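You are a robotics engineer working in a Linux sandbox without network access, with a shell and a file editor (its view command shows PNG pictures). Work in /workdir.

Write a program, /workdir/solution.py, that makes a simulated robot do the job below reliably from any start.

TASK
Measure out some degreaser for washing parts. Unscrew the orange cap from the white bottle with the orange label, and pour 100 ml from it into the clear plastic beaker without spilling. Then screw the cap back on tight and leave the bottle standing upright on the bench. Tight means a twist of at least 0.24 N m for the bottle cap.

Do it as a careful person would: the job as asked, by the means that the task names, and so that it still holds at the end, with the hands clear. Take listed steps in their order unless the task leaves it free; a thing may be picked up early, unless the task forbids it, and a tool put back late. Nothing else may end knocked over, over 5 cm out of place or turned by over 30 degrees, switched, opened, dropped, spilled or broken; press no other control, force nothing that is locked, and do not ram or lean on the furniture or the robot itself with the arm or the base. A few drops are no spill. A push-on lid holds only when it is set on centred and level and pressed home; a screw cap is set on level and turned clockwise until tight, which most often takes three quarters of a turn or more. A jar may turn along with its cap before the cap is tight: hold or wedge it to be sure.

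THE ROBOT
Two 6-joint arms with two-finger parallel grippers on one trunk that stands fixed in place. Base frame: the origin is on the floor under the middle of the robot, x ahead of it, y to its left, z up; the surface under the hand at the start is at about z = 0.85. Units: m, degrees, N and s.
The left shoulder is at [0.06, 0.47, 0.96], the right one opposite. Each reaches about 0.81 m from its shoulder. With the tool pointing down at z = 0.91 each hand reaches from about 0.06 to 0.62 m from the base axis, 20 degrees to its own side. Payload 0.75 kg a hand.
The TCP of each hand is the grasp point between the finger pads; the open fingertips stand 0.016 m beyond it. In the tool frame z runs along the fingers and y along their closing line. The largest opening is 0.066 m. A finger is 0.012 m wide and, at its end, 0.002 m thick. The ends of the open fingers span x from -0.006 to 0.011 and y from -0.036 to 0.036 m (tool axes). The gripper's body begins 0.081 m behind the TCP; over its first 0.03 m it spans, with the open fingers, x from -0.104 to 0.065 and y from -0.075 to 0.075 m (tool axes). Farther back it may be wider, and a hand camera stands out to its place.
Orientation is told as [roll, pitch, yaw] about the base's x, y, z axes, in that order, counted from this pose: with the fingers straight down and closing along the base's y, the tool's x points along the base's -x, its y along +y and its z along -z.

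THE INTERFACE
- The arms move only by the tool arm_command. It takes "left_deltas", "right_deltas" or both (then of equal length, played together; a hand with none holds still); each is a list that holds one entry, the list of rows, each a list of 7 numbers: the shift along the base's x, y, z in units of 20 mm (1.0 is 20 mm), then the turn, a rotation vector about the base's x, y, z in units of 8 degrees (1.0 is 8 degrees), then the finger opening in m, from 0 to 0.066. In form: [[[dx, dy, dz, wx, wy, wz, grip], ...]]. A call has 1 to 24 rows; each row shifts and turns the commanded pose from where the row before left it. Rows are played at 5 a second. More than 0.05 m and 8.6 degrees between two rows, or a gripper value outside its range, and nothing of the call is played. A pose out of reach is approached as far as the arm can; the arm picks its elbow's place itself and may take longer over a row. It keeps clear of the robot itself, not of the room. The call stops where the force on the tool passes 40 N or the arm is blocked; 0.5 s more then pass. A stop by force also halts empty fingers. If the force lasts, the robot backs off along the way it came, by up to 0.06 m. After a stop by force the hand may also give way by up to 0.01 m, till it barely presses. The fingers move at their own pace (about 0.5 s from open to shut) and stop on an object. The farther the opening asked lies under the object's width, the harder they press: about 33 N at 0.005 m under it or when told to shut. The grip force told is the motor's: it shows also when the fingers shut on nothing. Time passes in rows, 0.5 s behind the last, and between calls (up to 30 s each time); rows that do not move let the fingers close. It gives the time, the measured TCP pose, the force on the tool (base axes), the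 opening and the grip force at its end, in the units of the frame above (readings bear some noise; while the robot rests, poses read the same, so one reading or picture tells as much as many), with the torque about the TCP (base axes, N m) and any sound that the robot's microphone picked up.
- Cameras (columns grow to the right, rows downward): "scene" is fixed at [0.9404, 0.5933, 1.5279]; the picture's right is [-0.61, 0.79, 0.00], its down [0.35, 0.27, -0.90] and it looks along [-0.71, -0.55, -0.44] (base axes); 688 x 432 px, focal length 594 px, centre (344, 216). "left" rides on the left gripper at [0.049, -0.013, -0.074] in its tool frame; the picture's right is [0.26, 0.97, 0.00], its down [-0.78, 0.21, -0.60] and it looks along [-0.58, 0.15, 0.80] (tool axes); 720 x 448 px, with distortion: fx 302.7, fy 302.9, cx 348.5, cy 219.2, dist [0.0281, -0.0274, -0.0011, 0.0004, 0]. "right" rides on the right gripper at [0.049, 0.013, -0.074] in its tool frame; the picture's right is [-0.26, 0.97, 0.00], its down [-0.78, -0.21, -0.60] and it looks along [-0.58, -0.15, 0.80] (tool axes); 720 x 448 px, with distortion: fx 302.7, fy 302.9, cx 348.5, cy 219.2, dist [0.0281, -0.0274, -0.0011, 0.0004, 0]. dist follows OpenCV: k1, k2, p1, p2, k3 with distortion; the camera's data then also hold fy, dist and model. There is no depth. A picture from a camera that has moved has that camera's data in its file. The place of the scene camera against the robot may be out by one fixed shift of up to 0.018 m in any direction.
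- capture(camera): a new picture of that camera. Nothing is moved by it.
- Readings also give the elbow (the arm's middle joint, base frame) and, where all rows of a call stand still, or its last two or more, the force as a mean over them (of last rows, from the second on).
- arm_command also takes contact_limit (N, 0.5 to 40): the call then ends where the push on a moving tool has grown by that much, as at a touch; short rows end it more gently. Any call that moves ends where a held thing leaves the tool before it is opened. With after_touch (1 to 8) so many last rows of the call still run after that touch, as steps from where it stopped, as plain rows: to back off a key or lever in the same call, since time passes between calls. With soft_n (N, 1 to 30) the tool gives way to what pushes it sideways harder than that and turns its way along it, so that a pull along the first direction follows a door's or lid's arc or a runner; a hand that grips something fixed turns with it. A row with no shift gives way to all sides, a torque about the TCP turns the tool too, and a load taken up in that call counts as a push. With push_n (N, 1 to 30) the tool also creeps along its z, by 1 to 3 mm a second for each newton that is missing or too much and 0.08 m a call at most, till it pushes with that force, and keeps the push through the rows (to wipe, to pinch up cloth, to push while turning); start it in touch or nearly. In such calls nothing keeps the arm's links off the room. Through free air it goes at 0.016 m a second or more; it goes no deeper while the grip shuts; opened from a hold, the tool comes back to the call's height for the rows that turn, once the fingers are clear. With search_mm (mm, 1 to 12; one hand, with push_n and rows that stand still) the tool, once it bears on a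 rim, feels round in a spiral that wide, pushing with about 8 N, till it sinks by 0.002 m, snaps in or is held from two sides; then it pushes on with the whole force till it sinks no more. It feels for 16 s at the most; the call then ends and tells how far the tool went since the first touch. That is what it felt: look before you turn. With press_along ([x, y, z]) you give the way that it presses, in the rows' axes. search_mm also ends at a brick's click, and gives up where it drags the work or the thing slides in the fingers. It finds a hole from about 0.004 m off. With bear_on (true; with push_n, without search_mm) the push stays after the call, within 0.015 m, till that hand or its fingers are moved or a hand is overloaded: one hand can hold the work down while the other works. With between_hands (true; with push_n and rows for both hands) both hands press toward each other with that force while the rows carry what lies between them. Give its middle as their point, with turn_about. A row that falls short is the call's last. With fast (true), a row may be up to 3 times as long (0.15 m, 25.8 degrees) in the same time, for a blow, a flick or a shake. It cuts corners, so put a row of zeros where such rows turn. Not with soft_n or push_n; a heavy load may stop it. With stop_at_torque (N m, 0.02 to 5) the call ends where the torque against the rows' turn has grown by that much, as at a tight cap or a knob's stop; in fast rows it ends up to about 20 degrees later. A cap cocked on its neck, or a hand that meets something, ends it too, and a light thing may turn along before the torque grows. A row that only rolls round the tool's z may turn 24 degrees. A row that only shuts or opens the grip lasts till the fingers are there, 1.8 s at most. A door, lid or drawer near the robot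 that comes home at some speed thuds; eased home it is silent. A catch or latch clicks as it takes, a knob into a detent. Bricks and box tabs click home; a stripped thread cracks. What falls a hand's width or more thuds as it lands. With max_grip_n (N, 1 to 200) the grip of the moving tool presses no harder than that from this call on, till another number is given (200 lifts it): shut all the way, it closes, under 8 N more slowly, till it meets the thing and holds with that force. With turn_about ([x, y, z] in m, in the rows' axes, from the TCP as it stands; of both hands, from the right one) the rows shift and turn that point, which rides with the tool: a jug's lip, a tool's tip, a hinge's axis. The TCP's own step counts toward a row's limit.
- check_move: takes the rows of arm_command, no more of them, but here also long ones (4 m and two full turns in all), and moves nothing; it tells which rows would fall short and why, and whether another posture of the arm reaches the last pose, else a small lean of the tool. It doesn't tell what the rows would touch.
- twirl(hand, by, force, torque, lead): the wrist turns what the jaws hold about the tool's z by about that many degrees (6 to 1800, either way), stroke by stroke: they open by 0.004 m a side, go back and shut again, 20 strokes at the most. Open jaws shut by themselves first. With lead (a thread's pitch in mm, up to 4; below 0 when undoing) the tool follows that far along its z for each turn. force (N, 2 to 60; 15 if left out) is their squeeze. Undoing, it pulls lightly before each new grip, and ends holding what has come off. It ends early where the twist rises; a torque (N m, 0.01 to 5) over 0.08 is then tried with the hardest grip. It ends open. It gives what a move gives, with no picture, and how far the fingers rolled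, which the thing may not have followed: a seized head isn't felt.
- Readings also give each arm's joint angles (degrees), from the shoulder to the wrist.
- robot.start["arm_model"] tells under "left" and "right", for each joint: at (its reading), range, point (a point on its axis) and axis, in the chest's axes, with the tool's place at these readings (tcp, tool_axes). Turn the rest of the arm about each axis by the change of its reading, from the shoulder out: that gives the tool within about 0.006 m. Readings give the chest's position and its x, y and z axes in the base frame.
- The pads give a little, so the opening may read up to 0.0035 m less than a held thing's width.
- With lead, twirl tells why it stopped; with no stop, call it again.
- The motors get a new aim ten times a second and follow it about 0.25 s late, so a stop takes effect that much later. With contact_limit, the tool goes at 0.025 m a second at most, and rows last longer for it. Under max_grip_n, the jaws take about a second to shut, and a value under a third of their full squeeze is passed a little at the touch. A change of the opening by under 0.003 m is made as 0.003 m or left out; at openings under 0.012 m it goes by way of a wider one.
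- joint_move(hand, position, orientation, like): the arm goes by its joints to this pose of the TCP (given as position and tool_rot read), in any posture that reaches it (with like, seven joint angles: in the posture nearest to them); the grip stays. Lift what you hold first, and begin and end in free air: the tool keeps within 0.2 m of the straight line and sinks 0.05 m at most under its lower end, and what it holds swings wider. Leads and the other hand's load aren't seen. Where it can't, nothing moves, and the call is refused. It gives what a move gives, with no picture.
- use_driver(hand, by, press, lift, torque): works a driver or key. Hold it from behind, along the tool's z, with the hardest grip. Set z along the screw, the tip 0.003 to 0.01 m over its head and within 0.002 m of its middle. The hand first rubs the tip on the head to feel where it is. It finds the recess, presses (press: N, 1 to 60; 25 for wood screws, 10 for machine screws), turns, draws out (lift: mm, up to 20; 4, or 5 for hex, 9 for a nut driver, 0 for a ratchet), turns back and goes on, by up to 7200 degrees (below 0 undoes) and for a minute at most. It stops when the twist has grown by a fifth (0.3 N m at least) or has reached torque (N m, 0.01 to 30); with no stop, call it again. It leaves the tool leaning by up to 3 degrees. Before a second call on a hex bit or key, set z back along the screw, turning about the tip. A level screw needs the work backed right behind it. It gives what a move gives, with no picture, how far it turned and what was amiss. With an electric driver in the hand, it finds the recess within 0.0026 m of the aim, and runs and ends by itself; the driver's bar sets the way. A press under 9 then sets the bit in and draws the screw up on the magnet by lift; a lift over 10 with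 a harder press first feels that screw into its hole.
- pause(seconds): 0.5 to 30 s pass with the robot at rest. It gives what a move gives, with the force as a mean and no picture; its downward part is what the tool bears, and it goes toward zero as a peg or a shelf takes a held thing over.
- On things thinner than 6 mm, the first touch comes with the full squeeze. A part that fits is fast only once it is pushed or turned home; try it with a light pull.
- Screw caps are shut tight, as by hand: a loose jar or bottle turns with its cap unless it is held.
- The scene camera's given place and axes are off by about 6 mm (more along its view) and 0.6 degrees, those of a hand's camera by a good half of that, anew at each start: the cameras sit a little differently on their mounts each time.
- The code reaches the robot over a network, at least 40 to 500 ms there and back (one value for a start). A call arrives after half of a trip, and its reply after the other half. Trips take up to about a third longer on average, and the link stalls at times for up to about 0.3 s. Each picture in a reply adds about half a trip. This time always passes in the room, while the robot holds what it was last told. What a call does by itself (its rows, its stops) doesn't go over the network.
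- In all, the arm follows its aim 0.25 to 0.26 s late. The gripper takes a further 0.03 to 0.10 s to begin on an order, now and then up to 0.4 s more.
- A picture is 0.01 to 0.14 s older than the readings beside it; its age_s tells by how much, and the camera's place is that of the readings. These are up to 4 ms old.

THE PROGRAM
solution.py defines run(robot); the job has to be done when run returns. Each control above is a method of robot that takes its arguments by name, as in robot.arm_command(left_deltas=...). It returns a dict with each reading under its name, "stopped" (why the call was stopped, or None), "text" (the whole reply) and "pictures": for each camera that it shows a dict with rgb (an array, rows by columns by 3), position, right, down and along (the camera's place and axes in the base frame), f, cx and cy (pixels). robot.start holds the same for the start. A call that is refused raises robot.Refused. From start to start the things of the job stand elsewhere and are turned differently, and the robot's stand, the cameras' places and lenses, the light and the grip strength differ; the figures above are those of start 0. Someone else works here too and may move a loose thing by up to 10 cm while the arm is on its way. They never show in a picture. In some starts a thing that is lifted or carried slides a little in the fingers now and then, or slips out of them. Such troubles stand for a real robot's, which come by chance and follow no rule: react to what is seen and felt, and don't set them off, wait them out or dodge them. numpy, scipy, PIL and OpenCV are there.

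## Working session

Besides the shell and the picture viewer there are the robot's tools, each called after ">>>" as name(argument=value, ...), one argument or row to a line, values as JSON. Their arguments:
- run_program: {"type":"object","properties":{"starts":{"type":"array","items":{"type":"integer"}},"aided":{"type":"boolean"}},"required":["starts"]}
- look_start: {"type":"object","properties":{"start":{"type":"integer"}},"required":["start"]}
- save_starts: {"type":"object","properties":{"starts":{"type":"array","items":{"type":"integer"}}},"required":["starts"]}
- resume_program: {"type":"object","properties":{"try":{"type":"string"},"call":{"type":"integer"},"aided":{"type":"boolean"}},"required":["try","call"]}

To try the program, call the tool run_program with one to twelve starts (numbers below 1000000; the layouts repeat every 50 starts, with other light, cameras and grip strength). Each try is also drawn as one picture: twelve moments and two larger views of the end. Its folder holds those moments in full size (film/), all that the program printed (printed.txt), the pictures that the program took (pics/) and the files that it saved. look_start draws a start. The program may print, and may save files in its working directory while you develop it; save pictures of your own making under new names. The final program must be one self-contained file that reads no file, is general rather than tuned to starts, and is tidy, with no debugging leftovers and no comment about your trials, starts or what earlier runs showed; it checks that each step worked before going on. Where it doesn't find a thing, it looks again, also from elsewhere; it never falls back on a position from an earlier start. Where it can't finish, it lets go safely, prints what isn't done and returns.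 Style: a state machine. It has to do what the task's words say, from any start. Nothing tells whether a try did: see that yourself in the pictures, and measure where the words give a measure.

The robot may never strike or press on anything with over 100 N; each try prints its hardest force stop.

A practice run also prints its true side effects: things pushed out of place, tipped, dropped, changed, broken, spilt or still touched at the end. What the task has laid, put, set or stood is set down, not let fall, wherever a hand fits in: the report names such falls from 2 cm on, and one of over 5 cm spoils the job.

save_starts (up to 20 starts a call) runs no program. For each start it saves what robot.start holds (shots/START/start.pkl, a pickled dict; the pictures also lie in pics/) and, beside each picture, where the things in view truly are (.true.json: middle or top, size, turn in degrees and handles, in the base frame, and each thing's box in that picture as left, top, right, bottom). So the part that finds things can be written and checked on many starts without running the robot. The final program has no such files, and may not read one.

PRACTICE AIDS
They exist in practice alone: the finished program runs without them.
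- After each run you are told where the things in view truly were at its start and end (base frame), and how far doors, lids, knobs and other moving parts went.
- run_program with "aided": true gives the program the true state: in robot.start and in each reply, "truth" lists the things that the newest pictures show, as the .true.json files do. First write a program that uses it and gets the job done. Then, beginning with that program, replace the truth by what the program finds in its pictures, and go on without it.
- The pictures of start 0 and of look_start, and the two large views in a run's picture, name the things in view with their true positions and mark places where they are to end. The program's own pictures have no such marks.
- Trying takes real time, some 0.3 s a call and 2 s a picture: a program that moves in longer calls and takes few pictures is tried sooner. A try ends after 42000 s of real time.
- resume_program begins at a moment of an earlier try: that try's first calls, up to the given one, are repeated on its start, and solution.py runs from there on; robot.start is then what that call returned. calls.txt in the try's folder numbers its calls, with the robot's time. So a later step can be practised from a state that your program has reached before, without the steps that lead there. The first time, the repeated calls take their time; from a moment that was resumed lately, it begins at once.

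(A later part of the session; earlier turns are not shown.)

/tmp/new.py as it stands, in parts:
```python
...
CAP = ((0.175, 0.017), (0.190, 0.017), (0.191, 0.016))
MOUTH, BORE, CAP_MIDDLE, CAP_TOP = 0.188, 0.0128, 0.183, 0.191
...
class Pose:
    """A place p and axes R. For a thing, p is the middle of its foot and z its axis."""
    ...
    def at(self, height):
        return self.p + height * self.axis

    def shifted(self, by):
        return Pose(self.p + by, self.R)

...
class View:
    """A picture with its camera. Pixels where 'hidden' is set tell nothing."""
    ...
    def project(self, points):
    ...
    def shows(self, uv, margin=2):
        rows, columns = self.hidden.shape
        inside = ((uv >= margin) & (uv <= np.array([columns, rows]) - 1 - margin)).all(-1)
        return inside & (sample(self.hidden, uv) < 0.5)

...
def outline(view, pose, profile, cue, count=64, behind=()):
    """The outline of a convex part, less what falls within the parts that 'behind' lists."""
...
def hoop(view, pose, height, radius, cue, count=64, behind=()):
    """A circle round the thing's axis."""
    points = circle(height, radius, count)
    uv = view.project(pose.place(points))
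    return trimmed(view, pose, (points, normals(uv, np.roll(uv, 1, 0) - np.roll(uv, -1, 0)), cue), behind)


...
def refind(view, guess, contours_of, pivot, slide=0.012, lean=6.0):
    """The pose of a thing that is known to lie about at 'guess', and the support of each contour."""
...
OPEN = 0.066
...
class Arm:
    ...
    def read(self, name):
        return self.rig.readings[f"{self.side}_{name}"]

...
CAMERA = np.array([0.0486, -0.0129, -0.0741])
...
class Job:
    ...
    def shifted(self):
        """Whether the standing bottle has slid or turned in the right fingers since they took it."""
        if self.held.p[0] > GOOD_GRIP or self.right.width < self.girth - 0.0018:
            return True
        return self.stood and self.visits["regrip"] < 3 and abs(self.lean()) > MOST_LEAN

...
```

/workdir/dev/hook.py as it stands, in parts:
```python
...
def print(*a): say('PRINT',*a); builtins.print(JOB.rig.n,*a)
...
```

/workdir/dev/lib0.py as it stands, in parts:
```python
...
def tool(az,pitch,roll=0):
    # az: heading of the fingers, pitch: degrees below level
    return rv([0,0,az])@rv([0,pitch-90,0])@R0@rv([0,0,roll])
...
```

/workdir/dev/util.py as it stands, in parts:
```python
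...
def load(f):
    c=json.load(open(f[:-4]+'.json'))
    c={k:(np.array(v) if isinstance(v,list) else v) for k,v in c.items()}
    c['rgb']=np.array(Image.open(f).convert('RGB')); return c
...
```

View /workdir/dev/v.png

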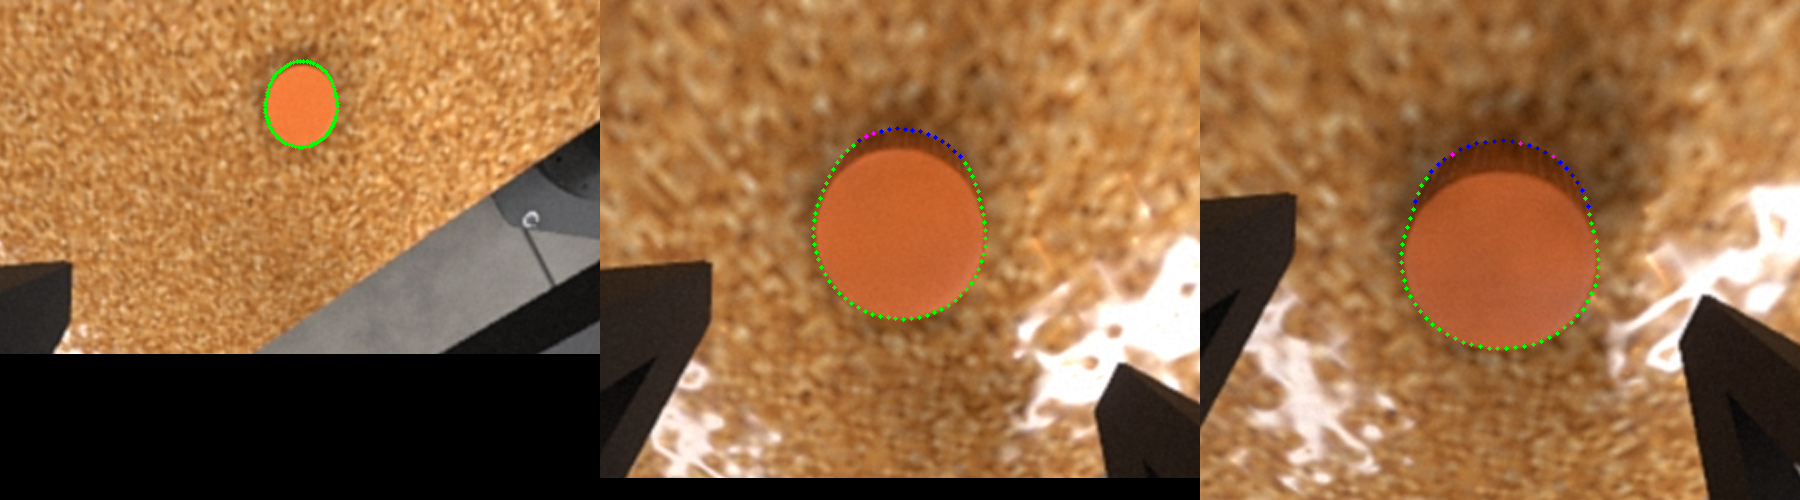

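```bash
cd /workdir && for s in 45 54 12 41 48 49 8 30 2 5 9 13; do echo "=== $s"; awk '/ lay_cap$/{f=1} f' runs/065_start$s/log.txt | grep -E "land from|sight_cap|lay_cap |SETBACK|!!|take_cap|pick_cap " | head -9 | sed -E 's/right p=.*//; s/q=\[[^]]*\]//' | cut -c1-230; done
```

```text
=== 45
   land from left p=[0.3811 0.3371 0.8998] aim-p=[ 6. -3. -1.] w=0.0322 q to left p=[0.3866 0.3341 0.8759] aim-p=[  0.  -0. -19.] w=0.032
[94 t=121.2] sight_cap in tool [-6.9516  0.6002 67.2969] [-0.044   0.0124] cam=0.76 sup=[0.83] left p=[0.3819 0.3368 0.9305] aim-p=[ 5. -3.  9.] w=0.066 
[94 t=121.2] lay_cap lying=[0.3783 0.3486 0.8559] up=[-0.0518 -0.0685] left p=[0.3819 0.3368 0.9305] aim-p=[ 5. -3.  9.] w=0.066  tle=[0.386, 0.142, 0.944]/0/12 cap=[0.377, 0.34, 0.858]/0/-2 ker=[0.378, -0.226, 0.895]/0/-2
   land from 
[249 t=315.5] sight_cap in tool [12.4327  8.0544 43.2098] [-0.0042 -0.0012] cam=0.81 sup=[0.83] left p=[0.3724 0.3567 0.9068] aim-p=[ 6. -1. -0.] w=0.0658 
[254 t=320.0] sight_cap in tool [ 0.2157  0.1244 20.2662] [ 0.0045 -0.0012] cam=0.85 sup=[0.78] left p=[0.3766 0.3429 0.8842] aim-p=[ 1. -0. -5.] w=0.0658 
[266 t=330.4] SETBACK the left hand does not see the cap left p=[0.3778 0.3439 0.8679] aim-p=[  1.   0. -18.] w=0.066  
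[281 t=355.3] sight_cap in tool [10.85    7.8141 44.1694] [0. 0.] cam=0.85 sup=[0.83] left p=[0.3735 0.3558 0.9074] aim-p=[ 5. -2. -0.] w=0.0658 
[285 t=358.6] sight_cap in tool [ 0.1625 -0.27   20.0835] [0.0038 0.0017] cam=0.85 sup=[0.8] left p=[0.3762 0.3429 0.8837] aim-p=[ 2. -2. -4.] w=0.0658 
=== 54
   land from left p=[0.3336 0.3185 0.8879] aim-p=[ 5. -3. -2.] w=0.0321 q to left p=[0.3396 0.315  0.8681] aim-p=[ -1.   1. -19.] w=0.032
[82 t=122.8] sight_cap in tool [ 0.1784 -0.7169 62.187 ] [-0.0421  0.019 ] cam=0.70 sup=[0.79] left p=[0.3331 0.3185 0.9256] aim-p=[ 6. -3.  7.] w=0.066 
[82 t=122.8] lay_cap lying=[0.3315 0.3221 0.8555] up=[-0.0007 -0.0249] left p=[0.3331 0.3185 0.9256] aim-p=[ 6. -3.  7.] w=0.066  tle=[0.338, 0.123, 0.944]/1/98 cap=[0.333, 0.315, 0.858]/0/70 ker=[0.319, -0.14, 0.895]/0/11
   land from 
[201 t=317.9] sight_cap in tool [ 7.7329 -5.274  42.0026] [-0.002  -0.0002] cam=0.70 sup=[0.8] left p=[0.3238 0.3242 0.9053] aim-p=[ 3.  0. -6.] w=0.066 
[204 t=321.2] sight_cap in tool [ 0.6607 -1.2093 21.4598] [-0.0037  0.0016] cam=0.83 sup=[0.78] left p=[0.3318 0.3204 0.885 ] aim-p=[ 4.  1. -5.] w=0.066 
[216 t=333.1] SETBACK the left hand does not see the cap left p=[0.3333 0.3204 0.8667] aim-p=[ -9.   6. -17.] w=0.0645  
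[231 t=364.1] sight_cap in tool [ 4.8439 -2.1527 45.411 ] [ 0.0033 -0.0055] cam=0.83 sup=[0.79] left p=[0.3276 0.3234 0.908 ] aim-p=[ 6. -1. -4.] w=0.066 
[235 t=368.4] sight_cap in tool [ 0.7244 -0.4614 20.4941] [0.0033 0.0067] cam=0.85 sup=[0.77] left p=[0.3324 0.3209 0.8837] aim-p=[ 2.  2. -7.] w=0.066 
=== 12
   land from left p=[0.3241 0.2967 0.8972] aim-p=[ 5. -2. -3.] w=0.0323 q to left p=[0.3289 0.2948 0.8688] aim-p=[ -0.  -1. -17.] w=0.032
[87 t=125.5] sight_cap in tool [-0.8991 -8.3838 63.3403] [-0.0392  0.0238] cam=0.54 sup=[0.82] left p=[0.3238 0.2989 0.9283] aim-p=[ 5. -5.  4.] w=0.066 
[87 t=125.5] lay_cap lying=[0.3292 0.304  0.8568] up=[-0.0099  0.0135] left p=[0.3238 0.2989 0.9283] aim-p=[ 5. -5.  4.] w=0.066  tle=[0.336, 0.102, 0.944]/1/33 cap=[0.33, 0.301, 0.858]/0/10 ker=[0.457, -0.153, 0.895]/0/-164
   land from 
[225 t=317.7] sight_cap in tool [ 3.6589  0.559  43.8659] [-0.0009 -0.0012] cam=0.68 sup=[0.82] left p=[0.3267 0.3077 0.9074] aim-p=[ 0. -3. -8.] w=0.066 
[228 t=320.9] sight_cap in tool [-0.8444  0.814  21.2986] [ 0.0008 -0.0012] cam=0.77 sup=[0.78] left p=[0.3291 0.3037 0.8844] aim-p=[-1. -3. -7.] w=0.066 
[240 t=333.0] SETBACK the left hand does not see the cap left p=[0.3283 0.3036 0.8662] aim-p=[ -2.   2. -17.] w=0.066  
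[255 t=360.7] sight_cap in tool [-0.0093  1.9814 45.6259] [ 0.0026 -0.0011] cam=0.78 sup=[0.81] left p=[0.3296 0.3054 0.9081] aim-p=[ 4. -4. -3.] w=0.066 
[259 t=364.8] sight_cap in tool [-0.2574 -0.3363 21.6551] [-0.0026  0.0006] cam=0.78 sup=[0.76] left p=[0.3281 0.3035 0.8848] aim-p=[ 0. -2. -9.] w=0.066 
=== 41
  [71] !! arm_command ['stops so far: 1, the hardest at 43 N', 'stopped in row 2 (left hand): the force on the tool passed its limit at 43 N (the readings are from after the stop); the commanded pose is now the measured one']
   land from left p=[0.335  0.336  0.8922] aim-p=[ 5. -5. -2.] w=0.0319 q to left p=[0.3415 0.3315 0.8679] aim-p=[0. 0. 0.] w=0.0319 q=[2
[76 t=97.0] sight_cap in tool [-2.8331 -1.7714 59.8765] [0.0024 0.0022] cam=0.75 sup=[0.84] left p=[0.3392 0.3321 0.9238] aim-p=[ 2. -1.  8.] w=0.0659 
[76 t=97.0] lay_cap lying=[0.345  0.3317 0.8561] up=[-0.0871  0.0526] left p=[0.3392 0.3321 0.9238] aim-p=[ 2. -1.  8.] w=0.0659  tle=[0.378, 0.156, 0.944]/1/-81 cap=[0.342, 0.337, 0.858]/0/-107 ker=[0.463, -0.125, 0.895]/0/134
   land from 
[214 t=261.9] sight_cap in tool [-9.8753  8.1163 42.5577] [-0.003   0.0036] cam=0.89 sup=[0.77] left p=[0.3518 0.3308 0.9073] aim-p=[ 1. -2.  0.] w=0.0659 
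[218 t=265.3] sight_cap in tool [ 0.0394 -1.4731 18.4643] [-0.0048  0.0052] cam=0.89 sup=[0.8] left p=[0.3391 0.3329 0.8833] aim-p=[-2.  0. -1.] w=0.0659 
[221 t=268.2] SETBACK the left hand does not see the cap left p=[0.341  0.3335 0.8674] aim-p=[-1. -1. -3.] w=0.0659  
[235 t=289.6] sight_cap in tool [-11.2715   9.1625  44.3365] [ 0.0004 -0.    ] cam=0.89 sup=[0.79] left p=[0.3534 0.3303 0.9095] aim-p=[ 1. -2.  2.] w=0.0659 
=== 48
  [110] !! arm_command ['stops so far: 1, the hardest at 45 N', 'stopped in row 2 (left hand): the force on the tool passed its limit at 45 N (the readings are from after the stop); the commanded pose is now the measured one']
   land from left p=[0.3292 0.3567 0.8898] aim-p=[ 4. -5. -5.] w=0.0319 q to left p=[0.3325 0.3539 0.8662] aim-p=[0. 0. 0.] w=0.0319 q=[2
[115 t=181.8] sight_cap in tool [ 0.5247  2.3997 59.2124] [-0.0054  0.0021] cam=0.89 sup=[0.75] left p=[0.3317 0.3554 0.9224] aim-p=[ 1. -2.  8.] w=0.066 
[115 t=181.8] lay_cap lying=[0.3291 0.355  0.8552] up=[ 0.0108 -0.0201] left p=[0.3317 0.3554 0.9224] aim-p=[ 1. -2.  8.] w=0.066  tle=[0.345, 0.162, 0.944]/0/-33 cap=[0.331, 0.35, 0.858]/0/-55 ker=[0.381, -0.047, 0.895]/0/76
   land from 
[247 t=404.5] sight_cap in tool [ 4.7868 -3.5034 44.6142] [-0.0036  0.0037] cam=0.89 sup=[0.77] left p=[0.3249 0.3558 0.9079] aim-p=[-2. -2. -2.] w=0.0658 
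[251 t=409.0] SETBACK the left hand does not see the cap left p=[0.3311 0.355  0.8851] aim-p=[-4. -0. -5.] w=0.0658  
[264 t=436.9] sight_cap in tool [ 7.0466 -5.3205 42.3896] [ 0.0016 -0.0033] cam=0.89 sup=[0.78] left p=[0.3219 0.3566 0.9058] aim-p=[-3. -1. -3.] w=0.0658 
[267 t=440.4] sight_cap in tool [ 0.6593 -0.683  21.6578] [-0.0036  0.0003] cam=0.89 sup=[0.76] left p=[0.33   0.3544 0.8853] aim-p=[-2. -1. -3.] w=0.0658 
=== 49
   land from left p=[0.4196 0.3358 0.8913] aim-p=[ 5. -2. -0.] w=0.0322 q to left p=[0.4255 0.3357 0.8671] aim-p=[ -1.  -2. -18.] w=0.032
[110 t=131.0] SETBACK the left hand does not see the cap left p=[0.421  0.3367 0.921 ] aim-p=[ 4. -3. 10.] w=0.0659  
   land from 
[263 t=335.6] SETBACK the left hand does not see the cap left p=[0.4127 0.3207 0.9144] aim-p=[ 1. -2. -3.] w=0.0659  
[276 t=357.2] SETBACK the left hand does not see the cap left p=[0.411  0.3212 0.9097] aim-p=[ 4. -3. -3.] w=0.0659  
[288 t=377.9] SETBACK the left hand does not see the cap left p=[0.4106 0.3198 0.9144] aim-p=[ 3. -1. -4.] w=0.0659  
[301 t=399.8] SETBACK the left hand does not see the cap left p=[0.4123 0.3208 0.912 ] aim-p=[ 3. -2. -4.] w=0.0659  
[313 t=419.1] SETBACK the left hand does not see the cap left p=[0.4115 0.3195 0.9137] aim-p=[ 1. -1. -3.] w=0.0659  
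[326 t=438.1] SETBACK the left hand does not see the cap left p=[0.411  0.3219 0.9093] aim-p=[ 4. -1. -2.] w=0.0659  
=== 8
   land from left p=[0.3449 0.3206 0.8882] aim-p=[ 5. -2.  2.] w=0.0318 q to left p=[0.3499 0.3178 0.8676] aim-p=[ -0.   0. -13.] w=0.032
[93 t=133.3] sight_cap in tool [ 1.5596 -0.6658 58.5053] [-0.0295  0.0112] cam=0.76 sup=[0.85] left p=[0.3443 0.321  0.9212] aim-p=[ 5. -3. 10.] w=0.066 
[93 t=133.3] lay_cap lying=[0.346  0.3219 0.8547] up=[-0.0267 -0.0115] left p=[0.3443 0.321  0.9212] aim-p=[ 5. -3. 10.] w=0.066  tle=[0.363, 0.131, 0.944]/0/-109 cap=[0.346, 0.317, 0.858]/0/-136 ker=[0.399, -0.227, 0.895]/0/59
   land from 
[239 t=335.6] sight_cap in tool [ 0.7567  3.3627 43.3932] [-0.0034  0.0025] cam=0.85 sup=[0.83] left p=[0.3472 0.3232 0.9063] aim-p=[ 6. -1.  2.] w=0.066 
[243 t=339.4] sight_cap in tool [ 0.3736  0.5167 21.0765] [0.0001 0.0007] cam=0.85 sup=[0.79] left p=[0.3452 0.3213 0.8844] aim-p=[ 3. -1. -2.] w=0.066 
[246 t=342.7] SETBACK the left hand does not see the cap left p=[0.3461 0.3207 0.8663] aim-p=[ 2. -1. -4.] w=0.066  
[260 t=368.8] sight_cap in tool [ 1.1108  3.5366 43.1285] [0.0003 0.0007] cam=0.85 sup=[0.84] left p=[0.347  0.3235 0.9061] aim-p=[ 7. -1.  0.] w=0.066 
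[264 t=372.3] sight_cap in tool [-0.7064  0.8904 21.0941] [-0.0015 -0.0045] cam=0.85 sup=[0.78] left p=[0.3459 0.3206 0.8846] aim-p=[ 2. -0. -3.] w=0.066 
=== 30
   land from left p=[0.3806 0.316  0.9002] aim-p=[ 7. -5. -5.] w=0.0318 q to left p=[0.3865 0.314  0.8687] aim-p=[  1.  -3. -21.] w=0.031
[97 t=152.5] sight_cap in tool [-1.4244 -3.3615 64.6193] [-0.032   0.0203] cam=0.79 sup=[0.78] left p=[0.3814 0.3159 0.9283] aim-p=[ 6. -5.  4.] w=0.0659 
[97 t=152.5] lay_cap lying=[0.3858 0.317  0.8557] up=[-0.0653  0.0404] left p=[0.3814 0.3159 0.9283] aim-p=[ 6. -5.  4.] w=0.0659  tle=[0.387, 0.135, 0.944]/1/-62 cap=[0.384, 0.321, 0.858]/0/-87 ker=[0.476, -0.226, 0.895]/0/-4
   land from 
[228 t=372.2] sight_cap in tool [-8.0773  5.6013 45.8172] [ 0.0029 -0.0005] cam=0.87 sup=[0.78] left p=[0.3903 0.3157 0.9102] aim-p=[  3.  -2. -10.] w=0.0659 
[231 t=376.0] sight_cap in tool [-0.9816  2.3003 21.2573] [-0.0006  0.0013] cam=0.87 sup=[0.76] left p=[0.3842 0.3189 0.8857] aim-p=[  1.  -3. -10.] w=0.0659 
[234 t=380.0] SETBACK the left hand does not see the cap left p=[0.3831 0.3184 0.8668] aim-p=[  1.  -3. -11.] w=0.0655  
[248 t=405.2] sight_cap in tool [-7.3747  7.9324 43.9308] [-0.0006  0.0013] cam=0.87 sup=[0.77] left p=[0.3918 0.3178 0.9083] aim-p=[ 3. -4. -6.] w=0.0659 
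[252 t=409.5] SETBACK the left hand does not see the cap left p=[0.3824 0.3181 0.8846] aim-p=[ 2. -3. -9.] w=0.0659  
=== 2
   land from left p=[0.3844 0.3351 0.8896] aim-p=[ 5. -2. -1.] w=0.032 q= to left p=[0.3883 0.3334 0.8661] aim-p=[  1.  -0. -20.] w=0.032
[89 t=148.2] sight_cap in tool [-1.7257 -0.4042 58.4211] [-0.029   0.0241] cam=0.83 sup=[0.81] left p=[0.3852 0.335  0.9227] aim-p=[ 4. -2.  7.] w=0.066 
[89 t=148.2] lay_cap lying=[0.3806 0.3386 0.8565] up=[ 0.0253 -0.0231] left p=[0.3852 0.335  0.9227] aim-p=[ 4. -2.  7.] w=0.066  tle=[0.38, 0.141, 0.944]/1/0 cap=[0.383, 0.334, 0.858]/0/-25 ker=[0.473, -0.075, 0.895]/0/-170
[100 t=175.8] sight_cap in tool [ 7.4854 -6.0116 46.9286] [-0.0063  0.0048] cam=0.85 sup=[0.85] left p=[0.3737 0.3392 0.9114] aim-p=[ 2. -0. -7.] w=0.066 
[103 t=179.4] sight_cap in tool [ 0.5232 -0.5411 21.6215] [0.0007 0.0013] cam=0.85 sup=[0.77] left p=[0.382  0.3376 0.8863] aim-p=[ 2. -0. -7.] w=0.066 
[106 t=183.4] SETBACK the left hand does not see the cap left p=[0.3829 0.3379 0.8664] aim-p=[ 1. -0. -8.] w=0.066  
[118 t=211.1] sight_cap in tool [ 7.0731 -7.4098 45.9982] [-0.0099 -0.0041] cam=0.85 sup=[0.84] left p=[0.3725 0.3382 0.9103] aim-p=[ 2. -1. -7.] w=0.066 
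[121 t=214.7] sight_cap in tool [-0.028  -0.7149 20.8113] [0.0024 0.0029] cam=0.85 sup=[0.78] left p=[0.3821 0.3371 0.8859] aim-p=[ 2.  0. -7.] w=0.066 
[124 t=218.5] SETBACK the left hand does not see the cap left p=[0.3824 0.3384 0.8665] aim-p=[ 2. -0. -7.] w=0.0657  
=== 5
   land from left p=[0.3783 0.3553 0.8913] aim-p=[ 5. -3.  0.] w=0.0322 q to left p=[0.3834 0.3524 0.8672] aim-p=[ -0.   0. -17.] w=0.032
[100 t=157.2] sight_cap in tool [ 1.8067  2.948  57.3675] [-0.0414  0.0108] cam=0.85 sup=[0.82] left p=[0.3788 0.3556 0.9215] aim-p=[ 4. -3. 10.] w=0.0659 
[100 t=157.2] lay_cap lying=[0.3776 0.3567 0.8561] up=[-0.028  -0.0474] left p=[0.3788 0.3556 0.9215] aim-p=[ 4. -3. 10.] w=0.0659  tle=[0.359, 0.165, 0.945]/1/27 cap=[0.379, 0.353, 0.858]/0/9 ker=[0.361, 0.015, 0.895]/0/126
[113 t=184.2] sight_cap in tool [ 4.9131  1.3925 43.808 ] [-0.0022 -0.0017] cam=0.85 sup=[0.84] left p=[0.3742 0.3586 0.9077] aim-p=[ 4. -1. -1.] w=0.0659 
[117 t=189.3] sight_cap in tool [ 0.389   0.2802 21.5848] [-0.0021  0.    ] cam=0.87 sup=[0.79] left p=[0.3771 0.3552 0.8852] aim-p=[ 1. -1. -3.] w=0.0659 
  [127] !! arm_command ['stops so far: 1, the hardest at 41 N', 'stopped in row 1 (left hand): the force on the tool passed its limit at 41 N (the readings are from after the stop); the commanded pose is now the measured one']
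[127 t=202.4] SETBACK the left arm was stopped on its way left p=[0.3777 0.3545 0.8677] aim-p=[0. 0. 0.] w=0.0659  
[140 t=228.1] sight_cap in tool [ 5.9103 -0.5628 42.3369] [-0.0031  0.0004] cam=0.87 sup=[0.83] left p=[0.372  0.3579 0.9056] aim-p=[-2.  0. -3.] w=0.0659 
[143 t=231.7] sight_cap in tool [ 0.1092  0.9493 22.6878] [0.0005 0.0021] cam=0.87 sup=[0.8] left p=[0.3776 0.3554 0.8868] aim-p=[-3. -0. -5.] w=0.0659 
=== 9
   land from left p=[0.4242 0.3466 0.8932] aim-p=[ 5. -5. -3.] w=0.0323 q to left p=[0.4286 0.3442 0.8667] aim-p=[  1.  -3. -18.] w=0.032
[81 t=122.7] sight_cap in tool [ 2.3991 -0.7465 57.2563] [-0.0455  0.0284] cam=0.84 sup=[0.84] left p=[0.4236 0.3458 0.9209] aim-p=[ 6. -4. 10.] w=0.0659 
[81 t=122.7] lay_cap lying=[0.4231 0.344  0.8556] up=[-0.0053  0.0211] left p=[0.4236 0.3458 0.9209] aim-p=[ 6. -4. 10.] w=0.0659  tle=[0.4, 0.162, 0.944]/0/-122 cap=[0.426, 0.345, 0.858]/0/-145 ker=[0.539, -0.21, 0.895]/0/43
[93 t=143.9] sight_cap in tool [-4.6472 -7.4762 42.6152] [-0.002   0.0026] cam=0.84 sup=[0.83] left p=[0.4204 0.3376 0.9064] aim-p=[ 2. -3. -6.] w=0.0659 
[96 t=147.4] sight_cap in tool [-0.5027 -1.8691 21.8145] [ 0.0032 -0.0009] cam=0.85 sup=[0.8] left p=[0.4227 0.3448 0.8861] aim-p=[ 3. -3. -7.] w=0.0659 
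[100 t=152.4] SETBACK the left hand does not see the cap left p=[0.4246 0.3455 0.8671] aim-p=[  2.  -2. -11.] w=0.0659  
[114 t=176.3] sight_cap in tool [-4.443 -7.401 44.039] [ 0.0033 -0.001 ] cam=0.85 sup=[0.85] left p=[0.4201 0.3378 0.9079] aim-p=[ 4. -3. -6.] w=0.0659 
[117 t=179.7] sight_cap in tool [-0.3704 -0.9344 21.4744] [-0.0037  0.0007] cam=0.85 sup=[0.8] left p=[0.4235 0.3453 0.8859] aim-p=[ 3. -3. -6.] w=0.0659 
[120 t=183.9] sight_cap in tool [-1.0437 -0.6721  2.2006] [-0.0019 -0.001 ] cam=0.85 sup=[0.77] left p=[0.4247 0.3453 0.8671] aim-p=[ 3. -2. -8.] w=0.0659 
=== 13
   land from left p=[0.4298 0.3466 0.8926] aim-p=[ 5. -5. -2.] w=0.0324 q to left p=[0.4346 0.3446 0.867 ] aim-p=[  1.  -3. -18.] w=0.032
[101 t=136.8] sight_cap in tool [-0.16    1.8583 67.3374] [-0.0259  0.0173] cam=0.86 sup=[0.86] left p=[0.4305 0.3469 0.9312] aim-p=[ 5. -5. 10.] w=0.066 
[101 t=136.8] lay_cap lying=[0.4323 0.3453 0.8559] up=[-0.0706  0.0136] left p=[0.4305 0.3469 0.9312] aim-p=[ 5. -5. 10.] w=0.066  tle=[0.397, 0.169, 0.944]/1/-66 cap=[0.431, 0.348, 0.858]/0/-87 ker=[0.447, -0.133, 0.895]/0/76
[112 t=159.0] sight_cap in tool [-9.4479  2.4029 43.3554] [ 0.002  -0.0054] cam=0.86 sup=[0.8] left p=[0.4351 0.3404 0.9078] aim-p=[ 2. -4. -4.] w=0.066 
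[115 t=161.9] sight_cap in tool [-1.8415 -2.04   22.6666] [-0.0015  0.0051] cam=0.86 sup=[0.77] left p=[0.428  0.3444 0.8872] aim-p=[ 3. -3. -5.] w=0.066 
[127 t=173.3] SETBACK the left hand does not see the cap left p=[0.4302 0.3467 0.8676] aim-p=[ -2.  -0. -17.] w=0.066  
[140 t=198.4] sight_cap in tool [-9.3726  2.2455 45.0626] [-0.0031  0.0018] cam=0.86 sup=[0.8] left p=[0.4353 0.3403 0.9096] aim-p=[ 2. -4. -6.] w=0.066 
[143 t=201.4] sight_cap in tool [-2.8469 -1.633  19.8413] [0.0004 0.0034] cam=0.86 sup=[0.82] left p=[0.429  0.344  0.8846] aim-p=[ 2. -2. -5.] w=0.066 
[150 t=208.2] SETBACK the left hand does not see the cap left p=[0.43   0.3464 0.8676] aim-p=[  1.  -1. -16.] w=0.066  
```

```bash
cd /workdir && ls runs/065_start45 | head -30; sed -n 1,5p runs/065_start45/calls.txt | cut -c1-300; cat runs/065_start45/printed.txt | head -20; cat dev/res.sh
```

```text
calls.txt
film
film.png
log.txt
pics
printed.txt
solution.py
state_0.txt
state_107.txt
state_126.txt
state_13.txt
state_194.txt
state_2.txt
state_212.txt
state_222.txt
state_237.txt
state_239.txt
state_266.txt
state_269.txt
state_271.txt
state_28.txt
state_297.txt
state_300.txt
state_302.txt
state_31.txt
state_321.txt
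state_323.txt
state_325.txt
state_33.txt
state_375.txt
1 2.6 s arm_command
2 2.7 s capture
3 7.1 s joint_move
4 9.2 s arm_command
5 10.7 s arm_command
266 pick_cap: the left hand does not see the cap
297 pick_cap: the left hand does not see the cap
321 pick_cap: the left arm was stopped on its way
375 pick_cap: the left hand does not see the cap
408 pick_cap: the left hand does not see the cap
441 pick_cap: the left hand does not see the cap
486 pick_cap: the left hand does not see the cap
492 Not done: the cap is not screwed back on tight; the bottle was not seen standing free
#!/bin/bash
# res.sh RUN_startS n extra
cd /workdir; (echo -n "RESUME="; cat runs/$1/state_$2.txt; echo) > /tmp/res.py; cat src/*.py dev/hook.py /tmp/res.py "${@:3}" > solution.py; python -c "import ast;ast.parse(open('solution.py').read())"
```

```bash
cd /workdir && cat > dev/t66.py <<'EOF'
import glob,sys,re
from multiprocessing import Pool
exec(open('/tmp/new.py').read()); exec(open('dev/util.py').read())
def two(view,pose): return [outline(view,pose,CAP,orange_edge,72), hoop(view,pose,0.1905,0.0165,orange_edge,72)]
def top(view,pose): return [hoop(view,pose,0.1905,0.0165,orange_edge,72)]
def job(s):
    d=f'runs/065_start{s}'; log=open(d+'/log.txt').read()
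    out=[]
    m=re.search(r'== (\d+) t=\S+ pick_cap',log); n0=int(m.group(1))
    st=eval(open(f'{d}/state_{n0}.txt').read()); g=st['job']['lying']; ce=st['left']['camera_error']
    ns=[int(x) for x in re.findall(r'\[(\d+) t=\S+\] (?:sight_cap|SETBACK the left hand does not see the cap)',log) if int(x)>n0][:6]
    for n in ns:
        c=load(f'{d}/pics/{n:03d}_left.png')
        A=np.array([c['right'],c['down'],c['along']]); At=np.array([[0.26,0.97,0],[-0.78,0.21,-0.60],[-0.58,0.15,0.80]])
        U,_,V=np.linalg.svd(A.T@At); R=U@V; tool=Pose(c['position']-R@CAMERA,R)
        c['position']=c['position']+R@ce; v=View(c,tool,OPEN)
        row=f's{s} n={n} z={tool.p[2]:.4f}'
        for f in (loose_cap,two,top):
            p,su=refind(v,g,f,CAP_MIDDLE,0.012,1.0); p,su=refind(v,Pose(p.p,g.R),f,CAP_MIDDLE,0.012,1.0)
            row+=f' | {p.at(CAP_TOP).round(4)} {np.round(su,2)}'
        fp=[]
        for off in ([.045,0,0],[-.045,0,0],[0,.045,0],[0,-.045,0]):
            gg=g.shifted(off)
            if v.shows(v.project(gg.at(CAP_MIDDLE))):
                fp.append(refind(v,gg,two,CAP_MIDDLE,0.012,1.0)[1])
        out.append(row+f' FP {np.round(np.max(fp,0),2) if fp else None}')
    return out
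with Pool(8) as P:
    for o in P.map(job,[45,54,12,41,48,49,8,30,2,5,9,13]): print('\n'.join(o))
EOF
nproc; time python3 dev/t66.py
```

```text
2multiprocessing.pool.RemoteTraceback: 
"""
Traceback (most recent call last):
  File "/workdir/dev/t66.py", line 13, in job
    c=load(f'{d}/pics/{n:03d}_left.png')
  File "<string>", line 4, in load
FileNotFoundError: [Errno 2] No such file or directory: 'runs/065_start54/pics/201_left.json'
"""

The above exception was the direct cause of the following exception:

Traceback (most recent call last):
  File "/workdir/dev/t66.py", line 29, in <module>
    for o in P.map(job,[45,54,12,41,48,49,8,30,2,5,9,13]): print('\n'.join(o))
             ~~~~~^^^^^^^^^^^^^^^^^^^^^^^^^^^^^^^^^^^^^^^
FileNotFoundError: [Errno 2] No such file or directory: 'runs/065_start54/pics/201_left.json'

real	0m0.846s
user	0m1.068s
sys	0m0.195s
```

```bash
cd /workdir && for s in 45 54 12 41 48 49 8 30 2 5 9 13; do echo "$s: $(ls runs/065_start$s/pics/*.png | wc -l) last: $(ls runs/065_start$s/pics/*left.png | xargs -n1 basename | tr -d '_left.png' | tr '\n' ' ' | cut -c1-400)"; done; df -h /workdir | tail -1
```

```text
45: 113 last: 000 066 071 076 081 089 110 131 140 144 147 148 150 153 155 157 159 161 163 165 168 170 172 174 176 178 180 183 185 187 189 191 193 195 197 200 202 204 206 208 210 212 214 216 219 222 227 231 236 240 255 274 280 286 298 308 314 318 331 340 346 350 364 370 374 387 399 412 420 427 433 446 454 461 467 480 488 495 501 513 526 
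54: 93 last: 000 056 061 067 071 079 099 118 128 132 137 138 140 142 144 146 148 151 153 155 157 159 161 164 166 168 170 172 174 178 182 187 192 196 227 232 236 248 258 264 269 281 290 295 298 311 320 326 330 343 352 357 360 373 382 388 392 406 411 414 426 
12: 101 last: 000 062 067 073 076 085 105 125 134 139 145 146 148 150 152 154 157 159 161 163 165 167 169 172 174 176 178 180 182 184 187 189 191 193 195 197 199 201 204 206 208 211 216 220 252 258 261 273 283 289 294 306 315 321 325 334 339 342 357 363 367 380 389 394 397 410 419 425 429 
41: 102 last: 000 048 053 057 061 070 090 110 121 124 130 131 133 135 137 139 142 144 146 148 150 152 154 157 159 161 163 165 167 170 172 174 176 178 180 182 185 187 189 191 194 199 204 219 237 243 248 251 259 265 270 273 281 287 291 295 303 309 313 317 325 331 335 339 347 353 357 361 370 376 380 383 
48: 102 last: 000 014 019 024 028 094 098 103 108 113 121 140 157 167 171 175 176 178 181 183 185 187 189 191 193 196 198 200 202 204 206 208 211 213 215 217 219 221 225 229 234 238 278 284 289 297 302 305 310 318 324 328 337 342 345 349 358 363 366 379 388 393 396 404 410 414 417 
49: 98 last: 000 076 081 086 092 099 107 127 151 161 165 168 169 172 174 176 178 180 182 184 187 189 191 193 195 197 199 201 204 206 208 210 212 214 216 218 220 223 225 227 229 231 233 236 241 246 250 255 260 291 295 303 308 316 320 328 333 341 345 353 358 366 371 
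8: 105 last: 000 066 071 078 082 091 110 130 140 144 148 149 151 153 156 158 160 162 164 166 168 171 173 175 177 179 181 183 185 188 190 192 194 196 198 200 202 204 207 209 212 217 221 263 269 274 277 285 291 295 300 308 314 318 324 332 338 342 346 355 361 365 381 387 391 395 404 410 414 418 
30: 92 last: 000 072 077 082 087 095 117 138 148 152 155 160 161 163 165 167 169 171 174 176 178 180 182 184 186 189 191 193 195 197 199 203 207 212 217 257 261 264 268 276 282 286 295 301 305 314 318 321 324 333 338 342 350 355 358 366 372 376 
2: 66 last: 000 055 060 065 069 074 080 088 109 116 121 124 128 136 141 144 147 156 161 164 167 176 180 184 187 195 199 203 206 214 218 221 226 234 238 241 245 
5: 63 last: 000 078 083 089 093 101 122 129 136 141 160 166 169 182 192 199 203 216 225 230 234 246 256 262 267 279 285 290 302 311 317 321 334 
9: 63 last: 000 055 060 065 068 078 098 106 112 115 120 130 136 139 143 149 156 160 169 174 180 185 188 196 200 204 207 215 219 223 226 234 238 241 245 
13: 65 last: 000 074 079 084 088 096 118 125 130 133 146 156 161 164 172 181 185 189 196 206 210 214 221 230 234 237 246 255 259 262 271 281 285 289 302 
/dev/vda        252G  7.3G   74G   9% /
```

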